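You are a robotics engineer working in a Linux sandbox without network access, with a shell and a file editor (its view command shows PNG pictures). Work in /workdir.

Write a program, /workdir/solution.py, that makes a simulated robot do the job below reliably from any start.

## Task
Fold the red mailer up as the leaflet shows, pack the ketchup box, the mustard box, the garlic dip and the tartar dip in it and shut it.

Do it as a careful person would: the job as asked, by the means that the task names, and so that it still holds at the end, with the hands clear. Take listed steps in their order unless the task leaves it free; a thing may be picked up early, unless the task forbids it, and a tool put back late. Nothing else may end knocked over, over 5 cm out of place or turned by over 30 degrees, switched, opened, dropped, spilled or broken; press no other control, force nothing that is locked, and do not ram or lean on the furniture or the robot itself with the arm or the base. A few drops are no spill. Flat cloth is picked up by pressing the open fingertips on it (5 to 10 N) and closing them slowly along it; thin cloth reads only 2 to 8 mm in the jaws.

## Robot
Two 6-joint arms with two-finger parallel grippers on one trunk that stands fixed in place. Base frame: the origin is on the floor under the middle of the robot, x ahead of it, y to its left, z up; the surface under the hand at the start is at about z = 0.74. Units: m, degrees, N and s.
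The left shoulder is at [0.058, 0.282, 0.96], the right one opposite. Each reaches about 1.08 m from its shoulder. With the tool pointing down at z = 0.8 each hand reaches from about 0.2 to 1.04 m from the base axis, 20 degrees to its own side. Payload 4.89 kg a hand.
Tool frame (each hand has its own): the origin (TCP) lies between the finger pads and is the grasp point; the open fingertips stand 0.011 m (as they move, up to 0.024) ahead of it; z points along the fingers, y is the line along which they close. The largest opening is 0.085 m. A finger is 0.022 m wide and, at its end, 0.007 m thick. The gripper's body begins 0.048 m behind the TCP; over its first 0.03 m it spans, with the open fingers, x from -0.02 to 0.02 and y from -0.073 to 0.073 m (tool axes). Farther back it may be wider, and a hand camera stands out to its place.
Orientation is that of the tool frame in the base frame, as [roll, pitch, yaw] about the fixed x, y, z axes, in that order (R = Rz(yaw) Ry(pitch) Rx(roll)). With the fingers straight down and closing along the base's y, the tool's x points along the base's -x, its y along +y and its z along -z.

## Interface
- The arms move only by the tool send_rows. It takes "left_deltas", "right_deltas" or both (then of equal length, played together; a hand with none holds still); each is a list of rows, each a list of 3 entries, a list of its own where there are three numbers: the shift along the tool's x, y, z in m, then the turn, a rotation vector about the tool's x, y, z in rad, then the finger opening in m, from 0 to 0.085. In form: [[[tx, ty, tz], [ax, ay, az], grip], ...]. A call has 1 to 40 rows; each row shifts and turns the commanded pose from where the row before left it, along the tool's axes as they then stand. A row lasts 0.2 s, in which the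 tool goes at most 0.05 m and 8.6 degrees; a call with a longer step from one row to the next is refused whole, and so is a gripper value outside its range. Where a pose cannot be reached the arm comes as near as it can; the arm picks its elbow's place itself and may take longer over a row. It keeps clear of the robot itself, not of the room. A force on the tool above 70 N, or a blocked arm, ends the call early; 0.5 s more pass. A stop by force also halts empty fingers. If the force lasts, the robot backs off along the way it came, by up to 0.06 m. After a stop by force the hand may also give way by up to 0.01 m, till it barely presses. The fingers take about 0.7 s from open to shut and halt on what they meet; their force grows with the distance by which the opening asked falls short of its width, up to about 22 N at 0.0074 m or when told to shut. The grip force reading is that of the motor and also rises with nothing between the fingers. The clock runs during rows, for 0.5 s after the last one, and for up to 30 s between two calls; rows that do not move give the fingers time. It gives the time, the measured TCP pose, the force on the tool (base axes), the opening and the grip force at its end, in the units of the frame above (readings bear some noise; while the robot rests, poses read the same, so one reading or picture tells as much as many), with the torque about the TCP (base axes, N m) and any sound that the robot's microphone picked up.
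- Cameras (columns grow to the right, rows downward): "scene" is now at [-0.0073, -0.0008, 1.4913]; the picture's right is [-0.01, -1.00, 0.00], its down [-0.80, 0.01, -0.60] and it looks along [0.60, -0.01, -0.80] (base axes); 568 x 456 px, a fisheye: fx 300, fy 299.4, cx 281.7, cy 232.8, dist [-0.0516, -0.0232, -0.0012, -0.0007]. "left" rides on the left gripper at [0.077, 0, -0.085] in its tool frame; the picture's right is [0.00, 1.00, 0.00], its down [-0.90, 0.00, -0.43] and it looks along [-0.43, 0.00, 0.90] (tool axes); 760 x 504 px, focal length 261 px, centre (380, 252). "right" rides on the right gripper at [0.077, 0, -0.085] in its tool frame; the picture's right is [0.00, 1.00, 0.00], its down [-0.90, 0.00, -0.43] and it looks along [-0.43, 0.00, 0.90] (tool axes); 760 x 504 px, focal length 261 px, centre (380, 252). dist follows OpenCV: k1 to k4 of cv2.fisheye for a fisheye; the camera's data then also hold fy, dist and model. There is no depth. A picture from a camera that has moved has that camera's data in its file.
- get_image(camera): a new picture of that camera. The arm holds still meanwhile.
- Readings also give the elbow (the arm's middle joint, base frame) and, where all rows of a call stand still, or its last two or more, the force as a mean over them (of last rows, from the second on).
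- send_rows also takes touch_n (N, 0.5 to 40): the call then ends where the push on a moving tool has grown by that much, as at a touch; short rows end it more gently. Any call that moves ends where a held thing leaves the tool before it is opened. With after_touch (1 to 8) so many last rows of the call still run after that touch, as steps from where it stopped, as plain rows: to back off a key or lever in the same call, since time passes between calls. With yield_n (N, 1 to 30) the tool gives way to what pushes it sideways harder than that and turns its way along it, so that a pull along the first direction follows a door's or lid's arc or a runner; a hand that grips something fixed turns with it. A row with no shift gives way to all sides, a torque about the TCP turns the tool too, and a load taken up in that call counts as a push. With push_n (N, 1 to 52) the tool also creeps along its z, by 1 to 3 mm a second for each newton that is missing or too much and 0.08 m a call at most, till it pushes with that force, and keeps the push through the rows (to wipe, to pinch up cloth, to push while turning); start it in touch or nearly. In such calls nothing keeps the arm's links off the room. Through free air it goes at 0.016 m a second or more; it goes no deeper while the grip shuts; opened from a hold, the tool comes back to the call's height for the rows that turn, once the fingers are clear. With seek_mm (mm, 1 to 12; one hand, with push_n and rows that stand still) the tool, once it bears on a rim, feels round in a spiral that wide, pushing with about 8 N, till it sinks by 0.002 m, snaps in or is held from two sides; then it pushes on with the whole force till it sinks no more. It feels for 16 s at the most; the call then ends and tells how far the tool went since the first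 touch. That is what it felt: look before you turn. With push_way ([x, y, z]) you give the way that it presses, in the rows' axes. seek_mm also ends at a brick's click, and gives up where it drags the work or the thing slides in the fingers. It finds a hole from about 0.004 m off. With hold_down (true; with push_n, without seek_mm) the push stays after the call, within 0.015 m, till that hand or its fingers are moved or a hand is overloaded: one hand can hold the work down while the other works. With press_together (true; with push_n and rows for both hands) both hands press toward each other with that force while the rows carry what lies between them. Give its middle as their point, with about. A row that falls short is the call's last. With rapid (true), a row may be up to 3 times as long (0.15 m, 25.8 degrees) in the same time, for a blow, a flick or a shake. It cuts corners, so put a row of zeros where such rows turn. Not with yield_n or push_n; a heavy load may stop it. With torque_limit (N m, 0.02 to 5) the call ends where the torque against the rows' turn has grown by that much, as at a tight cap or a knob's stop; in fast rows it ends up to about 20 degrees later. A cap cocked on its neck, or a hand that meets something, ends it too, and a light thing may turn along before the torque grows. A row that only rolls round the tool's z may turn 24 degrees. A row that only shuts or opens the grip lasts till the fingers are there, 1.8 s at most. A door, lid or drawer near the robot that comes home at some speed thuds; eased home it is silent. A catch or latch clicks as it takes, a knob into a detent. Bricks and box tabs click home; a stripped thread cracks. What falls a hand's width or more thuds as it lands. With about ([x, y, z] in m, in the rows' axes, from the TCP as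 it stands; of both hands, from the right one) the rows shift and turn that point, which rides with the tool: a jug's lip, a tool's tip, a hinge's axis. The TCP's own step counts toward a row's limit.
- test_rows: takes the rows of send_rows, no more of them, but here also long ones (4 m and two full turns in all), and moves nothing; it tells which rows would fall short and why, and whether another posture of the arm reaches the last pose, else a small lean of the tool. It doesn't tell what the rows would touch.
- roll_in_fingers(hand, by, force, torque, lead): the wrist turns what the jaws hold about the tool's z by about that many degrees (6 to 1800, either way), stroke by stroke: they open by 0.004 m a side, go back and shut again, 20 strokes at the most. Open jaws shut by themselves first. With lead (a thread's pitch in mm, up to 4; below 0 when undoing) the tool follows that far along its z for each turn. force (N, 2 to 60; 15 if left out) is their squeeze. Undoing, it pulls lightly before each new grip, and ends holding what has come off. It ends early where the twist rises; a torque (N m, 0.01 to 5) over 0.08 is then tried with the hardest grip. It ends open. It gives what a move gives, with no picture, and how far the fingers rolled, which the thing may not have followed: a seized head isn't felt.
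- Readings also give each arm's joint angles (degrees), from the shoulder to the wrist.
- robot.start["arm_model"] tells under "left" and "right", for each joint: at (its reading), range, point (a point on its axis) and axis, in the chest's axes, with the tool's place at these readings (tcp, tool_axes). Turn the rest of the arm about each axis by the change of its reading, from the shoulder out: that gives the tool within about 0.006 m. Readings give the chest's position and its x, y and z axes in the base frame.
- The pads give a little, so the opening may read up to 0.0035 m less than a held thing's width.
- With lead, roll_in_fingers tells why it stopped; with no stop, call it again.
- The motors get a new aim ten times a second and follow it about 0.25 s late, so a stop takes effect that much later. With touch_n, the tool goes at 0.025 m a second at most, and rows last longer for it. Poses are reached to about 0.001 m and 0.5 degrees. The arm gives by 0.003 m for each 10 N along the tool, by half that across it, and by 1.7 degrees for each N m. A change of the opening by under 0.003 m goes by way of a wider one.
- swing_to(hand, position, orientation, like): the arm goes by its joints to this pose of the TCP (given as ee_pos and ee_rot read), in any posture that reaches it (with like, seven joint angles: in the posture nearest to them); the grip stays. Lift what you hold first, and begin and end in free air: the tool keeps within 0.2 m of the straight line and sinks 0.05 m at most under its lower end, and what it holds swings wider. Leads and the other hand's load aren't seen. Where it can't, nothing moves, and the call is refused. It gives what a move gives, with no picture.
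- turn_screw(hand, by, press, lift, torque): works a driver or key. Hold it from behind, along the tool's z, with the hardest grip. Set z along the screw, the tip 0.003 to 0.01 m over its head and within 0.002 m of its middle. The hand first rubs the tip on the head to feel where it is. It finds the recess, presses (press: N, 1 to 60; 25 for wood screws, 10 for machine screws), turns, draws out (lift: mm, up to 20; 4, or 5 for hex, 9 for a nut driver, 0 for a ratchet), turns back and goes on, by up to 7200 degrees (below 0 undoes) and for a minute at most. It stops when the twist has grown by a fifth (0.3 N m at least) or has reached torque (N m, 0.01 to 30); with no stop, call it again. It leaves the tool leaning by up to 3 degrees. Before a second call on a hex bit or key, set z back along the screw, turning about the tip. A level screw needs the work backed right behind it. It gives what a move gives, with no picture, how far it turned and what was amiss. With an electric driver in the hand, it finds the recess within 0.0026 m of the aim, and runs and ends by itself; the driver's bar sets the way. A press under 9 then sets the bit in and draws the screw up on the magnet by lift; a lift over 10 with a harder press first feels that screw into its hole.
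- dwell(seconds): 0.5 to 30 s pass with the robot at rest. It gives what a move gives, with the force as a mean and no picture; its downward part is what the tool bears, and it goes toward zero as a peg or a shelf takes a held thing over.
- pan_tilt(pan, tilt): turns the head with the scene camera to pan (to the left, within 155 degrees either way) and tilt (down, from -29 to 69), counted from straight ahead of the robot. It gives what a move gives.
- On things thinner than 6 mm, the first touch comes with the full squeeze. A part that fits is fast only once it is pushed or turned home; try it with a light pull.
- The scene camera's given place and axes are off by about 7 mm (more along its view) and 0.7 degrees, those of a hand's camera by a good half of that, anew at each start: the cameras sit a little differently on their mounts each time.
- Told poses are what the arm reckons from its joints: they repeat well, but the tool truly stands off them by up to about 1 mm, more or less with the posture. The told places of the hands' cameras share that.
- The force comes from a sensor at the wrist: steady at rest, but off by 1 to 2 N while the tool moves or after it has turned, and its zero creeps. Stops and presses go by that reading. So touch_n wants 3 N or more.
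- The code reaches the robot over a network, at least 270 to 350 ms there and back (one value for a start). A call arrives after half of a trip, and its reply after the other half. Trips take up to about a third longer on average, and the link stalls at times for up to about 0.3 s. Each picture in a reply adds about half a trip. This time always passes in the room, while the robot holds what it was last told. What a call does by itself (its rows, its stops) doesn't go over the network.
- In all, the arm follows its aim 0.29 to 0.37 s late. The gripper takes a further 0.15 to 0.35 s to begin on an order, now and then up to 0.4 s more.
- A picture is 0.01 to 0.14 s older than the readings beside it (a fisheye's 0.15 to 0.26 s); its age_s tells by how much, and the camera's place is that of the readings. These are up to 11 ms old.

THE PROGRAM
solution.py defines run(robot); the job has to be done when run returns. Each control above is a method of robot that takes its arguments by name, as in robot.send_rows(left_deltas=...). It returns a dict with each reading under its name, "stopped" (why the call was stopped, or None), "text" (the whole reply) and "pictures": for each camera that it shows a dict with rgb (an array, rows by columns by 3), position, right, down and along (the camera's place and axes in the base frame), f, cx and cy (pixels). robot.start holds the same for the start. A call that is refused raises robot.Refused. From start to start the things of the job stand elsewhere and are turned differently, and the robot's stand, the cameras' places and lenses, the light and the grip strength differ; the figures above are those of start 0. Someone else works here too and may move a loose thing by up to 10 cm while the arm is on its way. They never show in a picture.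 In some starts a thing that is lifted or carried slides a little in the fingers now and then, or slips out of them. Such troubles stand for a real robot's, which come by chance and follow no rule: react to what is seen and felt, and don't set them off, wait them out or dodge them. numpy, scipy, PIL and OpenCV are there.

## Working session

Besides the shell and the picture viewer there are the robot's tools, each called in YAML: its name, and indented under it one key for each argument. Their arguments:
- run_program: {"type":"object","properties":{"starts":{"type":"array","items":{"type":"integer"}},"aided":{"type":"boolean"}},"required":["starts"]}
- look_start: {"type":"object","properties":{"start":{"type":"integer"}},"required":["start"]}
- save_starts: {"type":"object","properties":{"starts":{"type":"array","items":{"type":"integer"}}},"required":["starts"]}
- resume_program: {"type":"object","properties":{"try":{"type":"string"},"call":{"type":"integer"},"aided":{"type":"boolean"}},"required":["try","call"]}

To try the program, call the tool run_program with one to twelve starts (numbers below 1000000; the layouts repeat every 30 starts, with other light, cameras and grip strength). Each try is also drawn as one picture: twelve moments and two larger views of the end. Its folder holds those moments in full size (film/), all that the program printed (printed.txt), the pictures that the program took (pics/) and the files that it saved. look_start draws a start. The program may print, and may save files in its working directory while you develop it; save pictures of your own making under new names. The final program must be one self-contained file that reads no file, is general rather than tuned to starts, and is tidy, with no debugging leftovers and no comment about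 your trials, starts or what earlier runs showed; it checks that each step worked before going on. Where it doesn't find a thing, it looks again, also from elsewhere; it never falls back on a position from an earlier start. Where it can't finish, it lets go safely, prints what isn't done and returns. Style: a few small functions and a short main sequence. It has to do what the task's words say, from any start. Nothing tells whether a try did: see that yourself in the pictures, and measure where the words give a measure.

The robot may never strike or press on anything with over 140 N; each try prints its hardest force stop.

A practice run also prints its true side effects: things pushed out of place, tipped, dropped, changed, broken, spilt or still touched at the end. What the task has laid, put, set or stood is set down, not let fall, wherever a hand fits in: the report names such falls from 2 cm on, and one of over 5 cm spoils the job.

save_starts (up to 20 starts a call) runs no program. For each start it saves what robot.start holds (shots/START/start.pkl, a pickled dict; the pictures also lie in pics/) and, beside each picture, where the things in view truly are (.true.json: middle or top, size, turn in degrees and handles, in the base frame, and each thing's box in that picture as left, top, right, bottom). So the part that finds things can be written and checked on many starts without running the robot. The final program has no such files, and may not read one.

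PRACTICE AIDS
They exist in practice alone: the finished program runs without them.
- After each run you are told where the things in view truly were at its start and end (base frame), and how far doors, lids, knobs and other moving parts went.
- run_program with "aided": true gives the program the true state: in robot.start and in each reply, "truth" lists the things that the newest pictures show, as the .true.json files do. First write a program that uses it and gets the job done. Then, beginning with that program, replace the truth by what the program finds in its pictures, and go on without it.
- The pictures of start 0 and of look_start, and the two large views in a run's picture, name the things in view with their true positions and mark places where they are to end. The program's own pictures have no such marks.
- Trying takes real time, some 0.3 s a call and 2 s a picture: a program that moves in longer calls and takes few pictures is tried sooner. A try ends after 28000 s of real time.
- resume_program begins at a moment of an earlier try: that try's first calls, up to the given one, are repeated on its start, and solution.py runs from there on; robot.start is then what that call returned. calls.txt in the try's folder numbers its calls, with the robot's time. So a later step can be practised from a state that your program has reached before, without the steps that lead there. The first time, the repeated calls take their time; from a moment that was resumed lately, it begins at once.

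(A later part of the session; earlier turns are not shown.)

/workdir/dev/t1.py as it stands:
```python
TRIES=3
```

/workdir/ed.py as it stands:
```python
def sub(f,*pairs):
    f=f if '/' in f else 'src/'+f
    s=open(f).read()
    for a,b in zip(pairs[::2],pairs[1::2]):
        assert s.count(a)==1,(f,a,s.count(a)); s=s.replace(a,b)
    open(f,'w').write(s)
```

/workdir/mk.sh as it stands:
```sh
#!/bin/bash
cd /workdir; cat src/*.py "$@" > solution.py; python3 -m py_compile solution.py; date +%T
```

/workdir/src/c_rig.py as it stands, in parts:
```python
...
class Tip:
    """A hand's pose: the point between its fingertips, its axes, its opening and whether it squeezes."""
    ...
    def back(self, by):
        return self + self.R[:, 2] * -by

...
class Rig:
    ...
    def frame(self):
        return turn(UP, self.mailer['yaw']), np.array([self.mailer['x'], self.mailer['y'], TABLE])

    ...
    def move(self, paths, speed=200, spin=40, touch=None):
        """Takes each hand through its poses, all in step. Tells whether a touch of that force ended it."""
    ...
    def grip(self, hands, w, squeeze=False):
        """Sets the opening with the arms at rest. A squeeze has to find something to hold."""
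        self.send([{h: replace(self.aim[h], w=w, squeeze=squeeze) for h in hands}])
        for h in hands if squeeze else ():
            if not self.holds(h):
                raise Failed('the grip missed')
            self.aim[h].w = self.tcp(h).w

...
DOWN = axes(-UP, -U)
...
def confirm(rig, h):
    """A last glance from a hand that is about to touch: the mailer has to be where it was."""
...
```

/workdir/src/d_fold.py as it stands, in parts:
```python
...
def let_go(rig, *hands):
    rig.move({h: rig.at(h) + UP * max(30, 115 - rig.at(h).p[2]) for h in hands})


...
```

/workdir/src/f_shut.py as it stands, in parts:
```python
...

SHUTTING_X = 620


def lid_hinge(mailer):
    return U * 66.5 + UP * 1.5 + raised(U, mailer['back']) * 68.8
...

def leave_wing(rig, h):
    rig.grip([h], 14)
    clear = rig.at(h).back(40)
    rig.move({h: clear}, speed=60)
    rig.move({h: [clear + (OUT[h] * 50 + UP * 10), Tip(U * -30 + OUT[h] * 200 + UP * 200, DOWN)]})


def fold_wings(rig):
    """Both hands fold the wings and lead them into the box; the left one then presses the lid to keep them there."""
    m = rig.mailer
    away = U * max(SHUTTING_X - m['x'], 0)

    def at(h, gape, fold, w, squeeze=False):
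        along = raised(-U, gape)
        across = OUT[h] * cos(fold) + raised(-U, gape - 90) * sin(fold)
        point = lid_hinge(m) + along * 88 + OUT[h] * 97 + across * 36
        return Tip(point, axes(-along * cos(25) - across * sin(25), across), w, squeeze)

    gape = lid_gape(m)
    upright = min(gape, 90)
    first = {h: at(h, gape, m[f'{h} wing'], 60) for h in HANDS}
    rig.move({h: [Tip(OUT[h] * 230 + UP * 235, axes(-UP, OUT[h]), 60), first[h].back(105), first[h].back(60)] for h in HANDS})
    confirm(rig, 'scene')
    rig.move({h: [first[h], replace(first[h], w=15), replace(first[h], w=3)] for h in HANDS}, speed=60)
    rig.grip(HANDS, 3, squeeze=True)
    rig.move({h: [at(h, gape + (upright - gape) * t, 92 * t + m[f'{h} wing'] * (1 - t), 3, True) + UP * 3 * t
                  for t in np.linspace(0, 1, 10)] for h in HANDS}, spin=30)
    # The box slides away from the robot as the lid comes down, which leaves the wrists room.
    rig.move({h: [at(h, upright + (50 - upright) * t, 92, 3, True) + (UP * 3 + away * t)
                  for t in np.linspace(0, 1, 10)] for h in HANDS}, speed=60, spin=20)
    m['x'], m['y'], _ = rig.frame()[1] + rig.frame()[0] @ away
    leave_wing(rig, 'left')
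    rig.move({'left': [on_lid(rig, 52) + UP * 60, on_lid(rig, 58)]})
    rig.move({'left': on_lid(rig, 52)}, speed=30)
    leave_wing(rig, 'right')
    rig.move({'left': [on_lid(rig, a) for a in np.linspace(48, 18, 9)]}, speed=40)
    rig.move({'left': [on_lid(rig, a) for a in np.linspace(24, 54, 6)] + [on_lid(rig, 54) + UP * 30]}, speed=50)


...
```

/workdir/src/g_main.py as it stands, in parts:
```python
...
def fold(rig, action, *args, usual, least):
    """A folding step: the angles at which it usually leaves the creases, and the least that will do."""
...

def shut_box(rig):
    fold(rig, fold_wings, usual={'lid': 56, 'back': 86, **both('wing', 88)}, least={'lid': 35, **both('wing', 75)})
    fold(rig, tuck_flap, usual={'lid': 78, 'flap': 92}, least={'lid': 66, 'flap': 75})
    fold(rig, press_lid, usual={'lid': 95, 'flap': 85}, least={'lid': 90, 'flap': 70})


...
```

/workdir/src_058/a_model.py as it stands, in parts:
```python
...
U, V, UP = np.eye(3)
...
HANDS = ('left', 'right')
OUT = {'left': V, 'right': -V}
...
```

```bash
cd /workdir && for s in 10 16 28 5 8; do echo == $s; grep -B2 -A8 -m1 'fold_wings' runs/063_start$s/log.txt | grep -v -e confirm -e packed | sed -e 's/ gar=.*//' -e 's/ ket=.*//' | cut -c1-200; done
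```

```text
== 10
@@ #334 real1154 [484.9,316.1,-10.5] FW92 BW86 L-22 TF38 LFE85 LBE90 LOW89 LWT82 LIW99 RFE85 RBE83 ROW89 RWT81 RIW99 ag0.86 err[1.9,1.1,0.5] FW+7 TF+7 LFE-4 LWT-3 LIW+5 RFE-5 RBE-6
#335 682s fold_wings |l[134,158,198] w61 F[-1,4,3] |r[134,-158,199] w60 F[2,-1,-5] 
#337 685s fold_wings |l[111,133,149] w4 F[-1,3,2] |r[110,-133,149] w3 F[2,-1,-5] 
#338 691s fold_wings |l[111,133,149] w3 F[-1,4,2] |r[110,-133,149] w3 F[2,-1,-5] 
#339 696s fold_wings |l[36,96,161] w3 F[-1,2,1] |r[35,-95,161] w3 F[1,-2,0] L=4 LLW=92 M=[484,318,743,-11,1] RLW=91
#340 701s fold_wings |l[123,96,117] w3 F[-3,4,3] |r[122,-96,118] w3 F[-1,-2,0] M=[616,292,742,-11,0]
#341 702s leave_wing |l[-12,96,117] w14 F[-3,2,4] LLW=87
#342 704s leave_wing |l[-48,95,134] w14 F[-3,2,4] L=44 M=[614,293,741,-10,0]
#343 707s leave_wing |l[-30,200,201] w0 F[0,0,0] BW=85
== 16
@@ #304 real1169 [547.9,261.1,2.7] FW92 BW83 L-15 TF37 LFE85 LBE87 LOW89 LWT82 LIW99 RFE86 RBE84 ROW89 RWT81 RIW99 ag0.93 err[0.9,-0.9,-0.3] FW+6 L+3 LFE-4 LBE-3 RFE-4 RBE-5
#305 684s fold_wings |l[126,158,203] w60 F[-2,1,-1] |r[126,-159,204] w60 F[-1,-4,1] 
#307 689s fold_wings |l[106,133,152] w3 F[-2,1,-2] |r[106,-133,153] w3 F[-1,-5,1] 
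#308 695s fold_wings |l[106,133,152] w3 F[-2,1,-1] |r[106,-133,153] w3 F[-1,-5,1] 
#309 700s fold_wings |l[38,96,161] w3 F[1,2,-1] |r[38,-96,161] w3 F[2,-1,0] L=5 LLW=91 M=[549,260,743,4,1] RLW=93
#310 704s fold_wings |l[62,96,117] w3 F[1,2,0] |r[62,-96,117] w3 F[0,0,-4] M=[621,264,742,4,0]
#311 706s leave_wing |l[-10,96,117] w14 F[2,0,0] LLW=88
#312 708s leave_wing |l[-46,95,134] w14 F[2,0,-1] L=44
#313 711s leave_wing |l[-30,200,199] w0 F[0,0,0] 
== 28
@@ #330 real1206 [510.0,269.8,8.8] FW92 BW85 L-19 TF37 LFE85 LBE89 LOW90 LWT82 LIW99 RFE86 RBE84 ROW90 RWT81 RIW99 ag0.89 err[2.0,-0.2,-0.2] FW+6 LFE-4 RFE-4 RBE-5
#331 738s fold_wings |l[130,158,201] w61 F[-3,3,3] |r[129,-158,202] w60 F[1,-3,-2] 
#333 742s fold_wings |l[108,133,152] w3 F[-4,1,3] |r[107,-134,152] w3 F[2,-2,-2] 
#334 744s fold_wings |l[108,133,152] w3 F[-4,2,3] |r[107,-134,152] w3 F[2,-2,-2] 
#335 749s fold_wings |l[36,96,162] w3 F[-1,-2,-1] |r[35,-96,162] w3 F[2,1,1] L=4 LLW=91 RLW=91
#336 753s fold_wings |l[98,96,119] w3 F[-3,-3,3] |r[97,-96,118] w3 F[4,1,1] M=[617,286,742,9,0]
#337 755s leave_wing |l[-12,95,118] w14 F[-1,-3,1] LLW=87
#338 757s leave_wing |l[-47,95,135] w14 F[-1,-3,0] L=43
#339 760s leave_wing |l[-30,200,202] w0 F[-2,-1,0] 
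== 5
@@ #351 real1150 [493.9,264.7,2.4] FW83 BW89 L-24 TF38 LFE84 LBE89 LOW89 LWT81 LIW99 RFE85 RBE85 ROW90 RWT81 RIW99 ag0.84 err[7.9,0.7,-0.6] BW+5 L-3 LFE-6 LWT-3 LIW+4 RFE-5 RBE-5
#352 714s fold_wings |l[127,158,199] w60 F[0,1,2] |r[129,-160,198] w60 F[2,-1,-2] 
#354 718s fold_wings |l[105,132,150] w3 F[0,1,2] |r[105,-135,150] w3 F[0,-1,0] L=-20
#355 720s fold_wings |l[104,132,150] w3 F[-1,1,2] |r[105,-135,150] w3 F[0,-1,0] 
#356 724s fold_wings |l[32,95,161] w3 F[0,0,-2] |r[33,-97,161] w3 F[1,1,-1] L=4 LLW=91 M=[489,262,742,3,1] RLW=93
#357 729s fold_wings |l[110,95,118] w3 F[-1,1,-1] |r[110,-97,116] w3 F[1,0,-2] M=[615,269,742,3,0]
#358 731s leave_wing |l[-17,95,118] w14 F[-1,1,-3] LLW=87
#359 733s leave_wing |l[-53,94,134] w14 F[-1,1,-3] L=44
#360 736s leave_wing |l[-30,199,199] w0 F[0,0,-1] 
== 8
@@ #304 real1011 [469.8,218.0,3.4] FW90 BW85 L-20 TF41 LFE85 LBE84 LOW90 LWT82 LIW99 RFE85 RBE83 ROW89 RWT81 RIW99 ag0.92 err[-0.2,-2.0,0.4] FW+4 TF+3 LFE-5 LBE-5 LWT-3 LIW+4 RFE-4 RBE-6
#305 633s fold_wings |l[130,158,200] w60 F[2,-3,1] |r[130,-158,200] w60 F[-1,-1,4] 
#307 637s fold_wings |l[108,134,150] w4 F[1,-2,1] |r[108,-133,151] w3 F[-1,-1,3] 
#308 639s fold_wings |l[108,134,150] w3 F[1,-3,1] |r[108,-133,151] w3 F[-1,-1,4] 
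#309 644s fold_wings |l[36,96,161] w3 F[0,3,1] |r[36,-96,162] w3 F[1,-2,0] L=4 LLW=92 M=[469,218,743,4,2] RLW=92
#310 648s fold_wings |l[138,97,119] w3 F[-1,3,1] |r[138,-96,118] w3 F[-1,0,0] M=[617,227,742,4,1]
#311 650s leave_wing |l[-12,97,118] w14 F[-2,3,1] LLW=87
#312 652s leave_wing |l[-49,96,135] w14 F[-2,2,0] L=43
#313 655s leave_wing |l[-30,201,201] w0 F[0,0,-1] BW=85
```

```bash
cd /workdir; cat dry2.py; cat > dev/m3.py <<'E'

SHUTTING_X=0
PLACES=[(x,y) for x in (510,540,570,600) for y in (150,210,270,330)]; YAWS=(-15,-5,5); STEPS=("tuck_flap","press_lid","fold_wings")
import builtins
def print(*a):
    with open('log.txt','a') as f: builtins.print(*a,file=f)
E
./mk.sh dev/m1.py dev/m3.py
```

```text
"""dry run of the steps without vision: dry2.py starts ; writes /tmp/place_N.json"""
import sys,os,json,glob,numpy as np,dry
D=f'/tmp/dry{sys.argv[1]}'; os.makedirs(D,exist_ok=True); os.chdir(D)
src=''.join(open(f).read() for f in sorted(glob.glob('/workdir/src/*.py')))
WALL={0:932,1:924,2:892,3:976,4:888,5:900,6:964,7:888,8:900,9:1012,10:940,11:1020,12:924,13:880,14:1064,15:1052,16:1052,17:964,18:996,19:952,20:948,21:928,22:928,23:892,24:1020,25:900,26:892,27:932,28:990,29:1044}
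def w(s,k,v):
    if not ('wall' in k or 'leaf' in k): return
    f=sys._getframe(); names=[]
    while f: names.append(f.f_code.co_name); f=f.f_back
    d=s.warn.setdefault(names[names.index('persist')-1],{}); d[k]=min(d.get(k,999),round(v*1000))
dry.Robot.w=w
for n in sys.argv[1:]:
    G={'print':lambda *a:None}; exec(compile(src,'solution.py','exec'),G)
    T={t['name']:t for f in glob.glob(f'/workdir/shots/{n}/pics/*.true.json') for t in json.load(open(f))['things']}
    r=dry.Robot(n); r.wall=WALL[int(n)]/1e3; r.leaf=T.get('mailer leaflet'); r.warn={}
    G['read_mailer']=lambda v,s,e:{**s,**e}; G['confirm']=lambda *a:None; G['pack_sauces']=lambda rig:None
    sv=G['survey']; sl=G['slide_blank']; wp=G['work_place']; info={}
    def survey(rig):
        v=sv(rig); G['agreement']=lambda *a:1; G['fit']=lambda sh,v,st,*a:st; G['View']=lambda *a:v[0]; return v
    def slide(rig,goal,yaw):
        sl(rig,goal,yaw); x,y,_=goal-G['turn'](G['UP'],yaw)@G['BALANCE']; G['search']=lambda sh,v,st,*a:{**st,'x':x,'y':y,'yaw':yaw}
    def place(v,b):
        p=wp(v,b); info.update(start=[round(float(b[k])) for k in('x','y','yaw')],place=[int(p[0]),int(p[1])]); return p
    G.update(survey=survey,slide_blank=slide,work_place=place)
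    G['run'](r); json.dump(info,open(f'/tmp/place_{n}.json','w'))
    print(n,info['start'],info['place'],' '.join(f'{k}{v}' for k,v in r.warn.items()).replace("'",'').replace(': ',''),flush=True)
03:21:40
```

run_program:
  starts: [8]
  aided: true

```text
start 8: the program ran to its end; ended at 60 s after 145 calls; force stops 0; side effects: none; picture: runs/068_start8/film.png
truly, at the start (base frame, m): red mailer middle [0.441, 0.232, 0.741], turned -37.0 degrees; ketchup box middle [0.443, -0.248, 0.758], turned -174.0 degrees; red mailer inside top [0.444, 0.235, 0.743], turned -37.0 degrees; mustard box middle [0.444, -0.163, 0.758], turned -174.0 degrees; garlic dip middle [0.577, -0.236, 0.758], turned 96.0 degrees; tartar dip middle [0.568, -0.152, 0.758], turned 96.0 degrees; mailer leaflet middle [0.758, -0.199, 0.873], turned -91.0 degrees; red mailer right back ear middle [0.609, 0.229, 0.741], turned to 0.0 degrees (shut 90.0, open 0.0); sampler tray middle [0.503, -0.202, 0.748], turned 96.0 degrees; red mailer right lid wing middle [0.661, 0.318, 0.741], turned to 0.0 degrees (shut 90.0, open 0.0); red mailer right wall top middle [0.585, 0.122, 0.741], turned to 0.0 degrees (shut 90.0, open 0.0); red mailer right outer wall middle [0.555, 0.145, 0.741], turned to 0.0 degrees (shut 90.0, open 0.0); red mailer right inner wall middle [0.615, 0.1, 0.741], turned to 0.0 degrees (shut 90.0, open 0.0); red mailer back wall middle [0.502, 0.312, 0.741], turned to -0.0 degrees (shut 90.0, open 0.0); red mailer lid middle [0.562, 0.391, 0.741], turned to 0.0 degrees (shut 90.0, open 0.0); red mailer right front ear middle [0.488, 0.071, 0.741], turned to -0.0 degrees (shut 90.0, open 0.0)
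truly, at the end (base frame, m): red mailer middle [0.441, 0.232, 0.741], turned -37.0 degrees; ketchup box middle [0.443, -0.248, 0.758], turned -174.0 degrees; red mailer inside top [0.444, 0.235, 0.743], turned -37.0 degrees; mustard box middle [0.444, -0.163, 0.758], turned -174.0 degrees; garlic dip middle [0.577, -0.236, 0.758], turned 96.0 degrees; tartar dip middle [0.568, -0.152, 0.758], turned 96.0 degrees; red mailer right front ear middle [0.488, 0.071, 0.741], turned to -0.0 degrees (shut 90.0, open 0.0); red mailer left lid wing middle [0.465, 0.467, 0.741], turned to 0.0 degrees (shut 90.0, open 0.0); red mailer lid middle [0.562, 0.391, 0.741], turned to 0.0 degrees (shut 90.0, open 0.0); red mailer left back ear middle [0.394, 0.393, 0.741], turned to 0.0 degrees (shut 90.0, open 0.0); red mailer back wall middle [0.502, 0.312, 0.741], turned to -0.0 degrees (shut 90.0, open 0.0); red mailer right outer wall middle [0.555, 0.145, 0.741], turned to 0.0 degrees (shut 90.0, open 0.0); red mailer right wall top middle [0.585, 0.122, 0.741], turned to 0.0 degrees (shut 90.0, open 0.0); red mailer front wall middle [0.38, 0.151, 0.741], turned to 0.0 degrees (shut 90.0, open 0.0); red mailer right inner wall middle [0.615, 0.1, 0.741], turned to 0.0 degrees (shut 90.0, open 0.0); red mailer tuck flap middle [0.62, 0.468, 0.741], turned to -0.0 degrees (shut 90.0, open 0.0)
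truly, parts that move: red mailer right back ear turns from 90 (shut) to 0 (open) degrees: 0 at the start, 0 to 0 on the way, 0 at the end; red mailer right lid wing turns from 90 (shut) to 0 (open) degrees: 0 at the start, 0 to 0 on the way, 0 at the end; red mailer right wall top turns from 90 (shut) to 0 (open) degrees: 0 at the start, 0 to 0 on the way, 0 at the end; red mailer right outer wall turns from 90 (shut) to 0 (open) degrees: 0 at the start, 0 to 0 on the way, 0 at the end; red mailer right inner wall turns from 90 (shut) to 0 (open) degrees: 0 at the start, 0 to 0 on the way, 0 at the end; red mailer back wall turns from 90 (shut) to 0 (open) degrees: -0 at the start, -0 to -0 on the way, -0 at the end; red mailer lid turns from 90 (shut) to 0 (open) degrees: 0 at the start, 0 to 0 on the way, 0 at the end; red mailer right front ear turns from 90 (shut) to 0 (open) degrees: -0 at the start, -0 to -0 on the way, -0 at the end
```

```bash
cd /workdir && sed -e 's/hand would fall short//' -e 's/(1 is at the shoulder)//' -e 's/; another.*//' runs/068_start8/log.txt | cut -c1-170
```

```text
510 150 -15  
   fold_wings (36) [-47, 95, 134] [-10, -96, 117] left : row 18, 19, 20 (row 18: the arm would meet the robot's body; short by 0.018 m and 0.0 degrees
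510 150 -5  
   fold_wings (36) [-47, 145, 144] [-10, -96, 117] left : row 19, 20, 21, 22, 23, 24 (row 19: the arm would meet the robot's body; short by 0.05 m and 0.0 degrees
510 150 5  
   fold_wings (36) [-47, 145, 144] [-10, -96, 117] left : row 19, 20, 21, 22, 23, 24 (row 19: the arm would meet the robot's body; short by 0.015 m and 0.0 degrees
510 210 -15  
   fold_wings (36) [-10, 96, 117] [-10, -96, 117] left : row 17, 18, 19, 20, 21, 22 (row 17: the arm would meet the robot's body; short by 0.003 m and 2.0 degrees
510 210 -5  
   fold_wings (36) [-10, 96, 117] [-10, -96, 117] left : row 17, 18, 19, 20, 21, 22, 23, 24 (row 17: the arm would meet the robot's body; short by 0.006 m and 3.0 degrees
510 210 5  
   fold_wings (36) [-47, 95, 134] [-10, -96, 117] left : row 18, 19, 20, 21, 22, 23, 24 (row 18: the arm would meet the robot's body; short by 0.04 m and 1.0 degrees
510 270 -15  
   fold_wings (36) [-10, 96, 117] [-10, -96, 117] left : row 17, 18, 19, 20 (row 17: the arm would meet the other arm; short by 0.014 m and 6.0 degrees
510 270 -5  
   fold_wings (36) [-3, 96, 130] [-3, -96, 130] left : row 16, 17, 18, 19, 20, 21, 22 (row 16: the arm would meet the robot's body; short by 0.005 m and 2.0 degrees
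510 270 5  
   fold_wings (36) [-3, 96, 130] [-3, -96, 130] left : row 16, 17, 18, 19, 20, 21, 22 (row 16: the arm would meet the robot's body; short by 0.007 m and 3.0 degrees
510 330 -15  
   fold_wings (36) [-3, 96, 130] [-3, -96, 130] left : row 16, 18, 19 (row 16: the arm would meet the other arm; short by 0.006 m and 3.0 degrees
510 330 -5  
   fold_wings (36) [-3, 96, 130] [-3, -96, 130] left : row 16, 17, 18, 19, 20, 21, 22 (row 16: the arm would meet the robot's body; short by 0.011 m and 5.0 degrees
510 330 5  
   fold_wings (36) [-3, 96, 130] [-3, -96, 130] left : row 16, 17, 18, 19, 20, 21, 22 (row 16: the arm would meet the robot's body; short by 0.018 m and 9.0 degrees
540 150 -15  ok
540 150 -5  ok
540 150 5  ok
540 210 -15  
   fold_wings (36) [-47, 95, 134] [-10, -96, 117] left : row 18, 19 (row 18: the arm would meet the robot's body; short by 0.01 m and 0.0 degrees
540 210 -5  
   fold_wings (36) [-47, 95, 134] [-10, -96, 117] left : row 18, 19, 20, 21, 22 (row 18: the arm would meet the robot's body; short by 0.02 m and 0.0 degrees
540 210 5  
   fold_wings (36) [-47, 145, 144] [-10, -96, 117] left : row 19, 20, 21, 22, 23, 24 (row 19: the arm would meet the robot's body; short by 0.046 m and 0.0 degrees
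540 270 -15  
   fold_wings (36) [-10, 96, 117] [-10, -96, 117] left : row 17 (row 17: the arm would meet the other arm; short by 0.005 m and 2.0 degrees
540 270 -5  
   fold_wings (36) [-47, 95, 134] [-10, -96, 117] left : row 18, 19, 20, 21, 22 (row 18: the arm would meet the robot's body; short by 0.04 m and 1.0 degrees
540 270 5  
   fold_wings (36) [-10, 96, 117] [-10, -96, 117] left : row 17, 18, 19, 20, 21, 22, 23 (row 17: the arm would meet the robot's body; short by 0.003 m and 2.0 degrees
540 330 -15  
   fold_wings (36) [-10, 96, 117] [-10, -96, 117] left : row 17 (row 17: the arm would meet the other arm; short by 0.015 m and 7.0 degrees
540 330 -5  
   fold_wings (36) [-10, 96, 117] [-10, -96, 117] left : row 17, 18, 19, 20 (row 17: the arm would meet the other arm; short by 0.005 m and 2.0 degrees
540 330 5  
   fold_wings (36) [-10, 96, 117] [-10, -96, 117] left : row 17, 18, 19, 20, 21, 22, 23, 24 (row 17: the arm would meet the robot's body; short by 0.007 m and 4.0 degrees
570 150 -15  ok
570 150 -5  ok
570 150 5  ok
570 210 -15  ok
570 210 -5  ok
570 210 5  ok
570 270 -15  ok
570 270 -5  ok
570 270 5  
   fold_wings (36) [-47, 95, 134] [-10, -96, 117] left : row 18, 19, 20, 21, 22 (row 18: the arm would meet the robot's body; short by 0.005 m and 0.0 degrees
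570 330 -15  
   fold_wings (36) [-10, 96, 117] [-10, -96, 117] left : row 17, 18, 19 (row 17: the arm would meet the other arm; short by 0.005 m and 2.0 degrees
570 330 -5  
   fold_wings (36) [-47, 95, 134] [-10, -96, 117] left : row 18, 19 (row 18: the arm would meet the robot's body; short by 0.006 m and 0.0 degrees
570 330 5  
   fold_wings (36) [-47, 95, 134] [-10, -96, 117] left : row 18, 19, 20, 21, 22 (row 18: the arm would meet the robot's body; short by 0.024 m and 0.0 degrees
600 150 -15  ok
600 150 -5  ok
600 150 5  ok
600 210 -15  ok
600 210 -5  ok
600 210 5  
   fold_wings (36) [148, 177, 237] [148, -177, 237] right : row 7 (row 7: joint 3 at its end ; short by 0.007 m and 1.0 degrees
600 270 -15  ok
600 270 -5  ok
600 270 5  
   fold_wings (36) [148, 177, 237] [148, -177, 237] right : row 7, 8 (row 7: joint 3 at its end ; short by 0.028 m and 6.0 degrees
600 330 -15  ok
600 330 -5  ok
600 330 5  
   fold_wings (36) [148, 177, 237] [148, -177, 237] right : row 7, 8, 9 (row 7: joint 3 at its end ; short by 0.055 m and 12.0 degrees
```

```bash
cd /workdir && cp -r src src_067 && python3 - <<'E'
from ed import sub
sub('f_shut.py',"SHUTTING_X = 620\n\n\n","",
'''def leave_wing(rig, h):''','''def shift_box(rig):
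    """Slides the box by its side walls to where both arms have room to work its lid."""
    def at(h, z, w):
        return Tip(U * -25 + OUT[h] * 105 + UP * z, DOWN, w)

    rig.move({h: [at(h, z, 40) for z in (150, 95)] for h in HANDS})
    confirm(rig, 'left')
    rig.move({h: at(h, 50, 40) for h in HANDS}, speed=60)
    rig.grip(HANDS, 6)
    rig.mailer.update(x=580, y=min(rig.mailer['y'], 250), yaw=-3)
    rig.move({h: at(h, 50, 6) for h in HANDS}, speed=60, spin=10)
    rig.grip(HANDS, 40)
    let_go(rig, *HANDS)


def leave_wing(rig, h):''',
"    away = U * max(SHUTTING_X - m['x'], 0)\n","",
"first[h].back(105), first[h].back(60)]","first[h].back(60) + OUT[h] * 40, first[h].back(30)]",
'''    # The box slides away from the robot as the lid comes down, which leaves the wrists room.
    rig.move({h: [at(h, upright + (50 - upright) * t, 92, 3, True) + (UP * 3 + away * t)
                  for t in np.linspace(0, 1, 10)] for h in HANDS}, speed=60, spin=20)
    m['x'], m['y'], _ = rig.frame()[1] + rig.frame()[0] @ away
''','''    rig.move({h: [at(h, a, 92, 3, True) + UP * 3 for a in np.linspace(upright, 50, 10)] for h in HANDS}, spin=20)
''')
sub('g_main.py',"def shut_box(rig):\n","def shut_box(rig):\n    fold(rig, shift_box, usual={}, least={'x': 565})\n")
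E
nproc; cat dry.py | sed -n 1,200p | grep -n -i -e wall -e leaf | cut -c1-220; time (seq 0 29 | xargs -P 4 -n 4 python3 dry2.py 2>&1 | sort -n | sed -e 's/lay_out{[^}]*}//' | cut -c1-330)
```

```text
2
53:                d=s.wall-(b[:,0]+b[:,3]).max()
54:                if d<0.03: s.w(h[0]+'.wall',d)
55:                if s.leaf:
56:                    q=(b[:,:3]-[*s.leaf['centre'][:2],.74])@Rot.from_euler('z',s.leaf['yaw']+90,degrees=True).as_matrix()
59:                    if d<0.03: s.w(h[0]+'.leaf',d)
0 [430, 236, 23] [450, 230] 
1 [410, 346, -17] [470, 300] fold_wings{r.leaf-22}
2 [377, 188, 0] [460, 220] fold_ears{r.leaf27} fold_wings{r.leaf-24, l.wall19}
3 [515, 64, 50] [490, 220] 
4 [420, 186, -24] [460, 220] fold_wings{r.leaf-9, l.wall15}
5 [433, 349, -23] [450, 260] fold_ears{r.leaf11} fold_wings{r.leaf-45, l.wall27} tuck_flap{r.leaf7}
6 [454, 169, 10] [490, 220] 
7 [448, 232, 22] [460, 270] fold_wings{r.leaf-36, l.wall15}
8 [443, 229, 52] [460, 220] fold_wings{r.leaf-22, l.wall27}
9 [482, 186, 5] [490, 220] 
10 [475, 339, 36] [480, 320] fold_wings{r.leaf21}
11 [492, 245, 3] [490, 220] fold_wings{r.leaf20}
12 [446, 243, 5] [460, 220] fold_ears{r.leaf27} fold_wings{r.leaf-25}
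13 [498, 199, 143] [460, 220]  lift_flap{l.wall29} fold_wings{r.leaf-16, l.wall7}
14 [511, 235, -22] [540, 240] 
15 [522, 153, -32] [540, 220] 
16 [497, 180, 26] [550, 260] fold_ears{r.leaf3} fold_wings{r.leaf-3}
17 [438, 235, -13] [460, 220] fold_wings{r.leaf7}
18 [482, 153, -7] [490, 220] 
19 [467, 240, -16] [480, 310] fold_wings{r.leaf13}
20 [416, 222, 21] [460, 220] fold_ears{r.leaf28} fold_wings{r.leaf-13}
21 [489, 267, 16] [480, 260] fold_wings{r.leaf-25}
22 [449, 268, 21] [460, 270] fold_wings{r.leaf-31}
23 [423, 254, 14] [460, 220]  fold_wings{r.leaf-44, l.wall19}
24 [528, 247, 16] [490, 240] 
25 [376, 144, 15] [460, 220] fold_wings{r.leaf-15, l.wall27}
26 [356, 230, -5] [450, 250] fold_wings{r.leaf-44, l.wall19}
27 [408, 320, 10] [450, 240] fold_ears{r.leaf15} fold_wings{r.leaf-43}
28 [570, 300, 118] [500, 280] 
29 [636, 277, 33] [540, 280] 
real	1m18.960s
user	2m30.633s
sys	0m5.750s
```

```bash
cd /workdir && cp src_067/* src/ && python3 - <<'E'
from ed import sub
sub('f_shut.py',"SHUTTING_X = 620\n\n\n","",
"    away = U * max(SHUTTING_X - m['x'], 0)\n","",
"first[h].back(105), first[h].back(60)]","first[h].back(80) + OUT[h] * 15, first[h].back(55)]",
"upright = min(gape, 90)","tipped = min(gape, 78)",
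'''    rig.move({h: [at(h, gape + (upright - gape) * t, 92 * t + m[f'{h} wing'] * (1 - t), 3, True) + UP * 3 * t
''','''    rig.move({h: [at(h, gape + (tipped - gape) * t, 92 * t + m[f'{h} wing'] * (1 - t), 3, True) + UP * 3 * t
''',
'''    # The box slides away from the robot as the lid comes down, which leaves the wrists room.
    rig.move({h: [at(h, upright + (50 - upright) * t, 92, 3, True) + (UP * 3 + away * t)
                  for t in np.linspace(0, 1, 10)] for h in HANDS}, speed=60, spin=20)
    m['x'], m['y'], _ = rig.frame()[1] + rig.frame()[0] @ away
''','''    # As the lid comes down, the box slides away from the robot and squares up, which leaves the wrists room.
    m.update(x=610, yaw=-2)
    rig.move({h: at(h, 54, 92, 3, True) + UP * 6 for h in HANDS}, speed=40)
    rig.move({h: at(h, 50, 92, 3, True) + UP * 2 for h in HANDS}, speed=20)
''')
E
sed -i 's/^PLACES=.*/PLACES=[(438,150),(438,220),(438,260),(460,300),(475,330),(530,295),(550,260)]; YAWS=(-10,0,10); STEPS=("tuck_flap","press_lid","fold_wings")/' dev/m3.py; ./mk.sh dev/m1.py dev/m3.py
```

```text
03:27:00
```

run_program:
  starts: [8]
  aided: true

```text
start 8: the program ran to its end; ended at 28 s after 64 calls; force stops 0; side effects: none; picture: runs/069_start8/film.png
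truly, at the start (base frame, m): red mailer middle [0.441, 0.232, 0.741], turned -37.0 degrees; ketchup box middle [0.443, -0.248, 0.758], turned -174.0 degrees; red mailer inside top [0.444, 0.235, 0.743], turned -37.0 degrees; mustard box middle [0.444, -0.163, 0.758], turned -174.0 degrees; garlic dip middle [0.577, -0.236, 0.758], turned 96.0 degrees; tartar dip middle [0.568, -0.152, 0.758], turned 96.0 degrees; mailer leaflet middle [0.758, -0.199, 0.873], turned -91.0 degrees; red mailer right back ear middle [0.609, 0.229, 0.741], turned to 0.0 degrees (shut 90.0, open 0.0); sampler tray middle [0.503, -0.202, 0.748], turned 96.0 degrees; red mailer right lid wing middle [0.661, 0.318, 0.741], turned to 0.0 degrees (shut 90.0, open 0.0); red mailer right wall top middle [0.585, 0.122, 0.741], turned to 0.0 degrees (shut 90.0, open 0.0); red mailer right outer wall middle [0.555, 0.145, 0.741], turned to 0.0 degrees (shut 90.0, open 0.0); red mailer right inner wall middle [0.615, 0.1, 0.741], turned to 0.0 degrees (shut 90.0, open 0.0); red mailer back wall middle [0.502, 0.312, 0.741], turned to -0.0 degrees (shut 90.0, open 0.0); red mailer lid middle [0.562, 0.391, 0.741], turned to 0.0 degrees (shut 90.0, open 0.0); red mailer right front ear middle [0.488, 0.071, 0.741], turned to -0.0 degrees (shut 90.0, open 0.0)
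truly, at the end (base frame, m): red mailer middle [0.441, 0.232, 0.741], turned -37.0 degrees; ketchup box middle [0.443, -0.248, 0.758], turned -174.0 degrees; red mailer inside top [0.444, 0.235, 0.743], turned -37.0 degrees; mustard box middle [0.444, -0.163, 0.758], turned -174.0 degrees; garlic dip middle [0.577, -0.236, 0.758], turned 96.0 degrees; tartar dip middle [0.568, -0.152, 0.758], turned 96.0 degrees; red mailer right front ear middle [0.488, 0.071, 0.741], turned to -0.0 degrees (shut 90.0, open 0.0); red mailer left lid wing middle [0.465, 0.467, 0.741], turned to 0.0 degrees (shut 90.0, open 0.0); red mailer lid middle [0.562, 0.391, 0.741], turned to 0.0 degrees (shut 90.0, open 0.0); red mailer left back ear middle [0.394, 0.393, 0.741], turned to 0.0 degrees (shut 90.0, open 0.0); red mailer back wall middle [0.502, 0.312, 0.741], turned to -0.0 degrees (shut 90.0, open 0.0); red mailer right outer wall middle [0.555, 0.145, 0.741], turned to 0.0 degrees (shut 90.0, open 0.0); red mailer right wall top middle [0.585, 0.122, 0.741], turned to 0.0 degrees (shut 90.0, open 0.0); red mailer front wall middle [0.38, 0.151, 0.741], turned to 0.0 degrees (shut 90.0, open 0.0); red mailer right inner wall middle [0.615, 0.1, 0.741], turned to 0.0 degrees (shut 90.0, open 0.0); red mailer tuck flap middle [0.62, 0.468, 0.741], turned to -0.0 degrees (shut 90.0, open 0.0)
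truly, parts that move: red mailer right back ear turns from 90 (shut) to 0 (open) degrees: 0 at the start, 0 to 0 on the way, 0 at the end; red mailer right lid wing turns from 90 (shut) to 0 (open) degrees: 0 at the start, 0 to 0 on the way, 0 at the end; red mailer right wall top turns from 90 (shut) to 0 (open) degrees: 0 at the start, 0 to 0 on the way, 0 at the end; red mailer right outer wall turns from 90 (shut) to 0 (open) degrees: 0 at the start, 0 to 0 on the way, 0 at the end; red mailer right inner wall turns from 90 (shut) to 0 (open) degrees: 0 at the start, 0 to 0 on the way, 0 at the end; red mailer back wall turns from 90 (shut) to 0 (open) degrees: -0 at the start, -0 to -0 on the way, -0 at the end; red mailer lid turns from 90 (shut) to 0 (open) degrees: 0 at the start, 0 to 0 on the way, 0 at the end; red mailer right front ear turns from 90 (shut) to 0 (open) degrees: -0 at the start, -0 to -0 on the way, -0 at the end
```

```bash
cd /workdir && sed -e 's/hand would fall short//' -e 's/(1 is at the shoulder)//' -e 's/; another.*//' runs/069_start8/log.txt | cut -c1-170
```

```text
438 150 -10  ok
438 150 0  ok
438 150 10  ok
438 220 -10  ok
438 220 0  ok
438 220 10  ok
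438 260 -10  ok
438 260 0  ok
438 260 10  
   fold_wings (37) [-93, 94, 139] [-72, -95, 139] left : row 16, 17, 18, 19, 20, 21 (row 16: the arm would meet the robot's body; short by 0.074 m and 12.0 degrees
460 300 -10  ok
460 300 0  ok
460 300 10  ok
475 330 -10  ok
475 330 0  ok
475 330 10  ok
530 295 -10  ok
530 295 0  ok
530 295 10  ok
550 260 -10  ok
550 260 0  ok
550 260 10  ok
```

```bash
cd /workdir && sed -i 's/min(gape, 78)/min(gape, 80)/' src/f_shut.py && ./mk.sh dev/dbg.py dev/t1.py
```

```text
03:28:41
```

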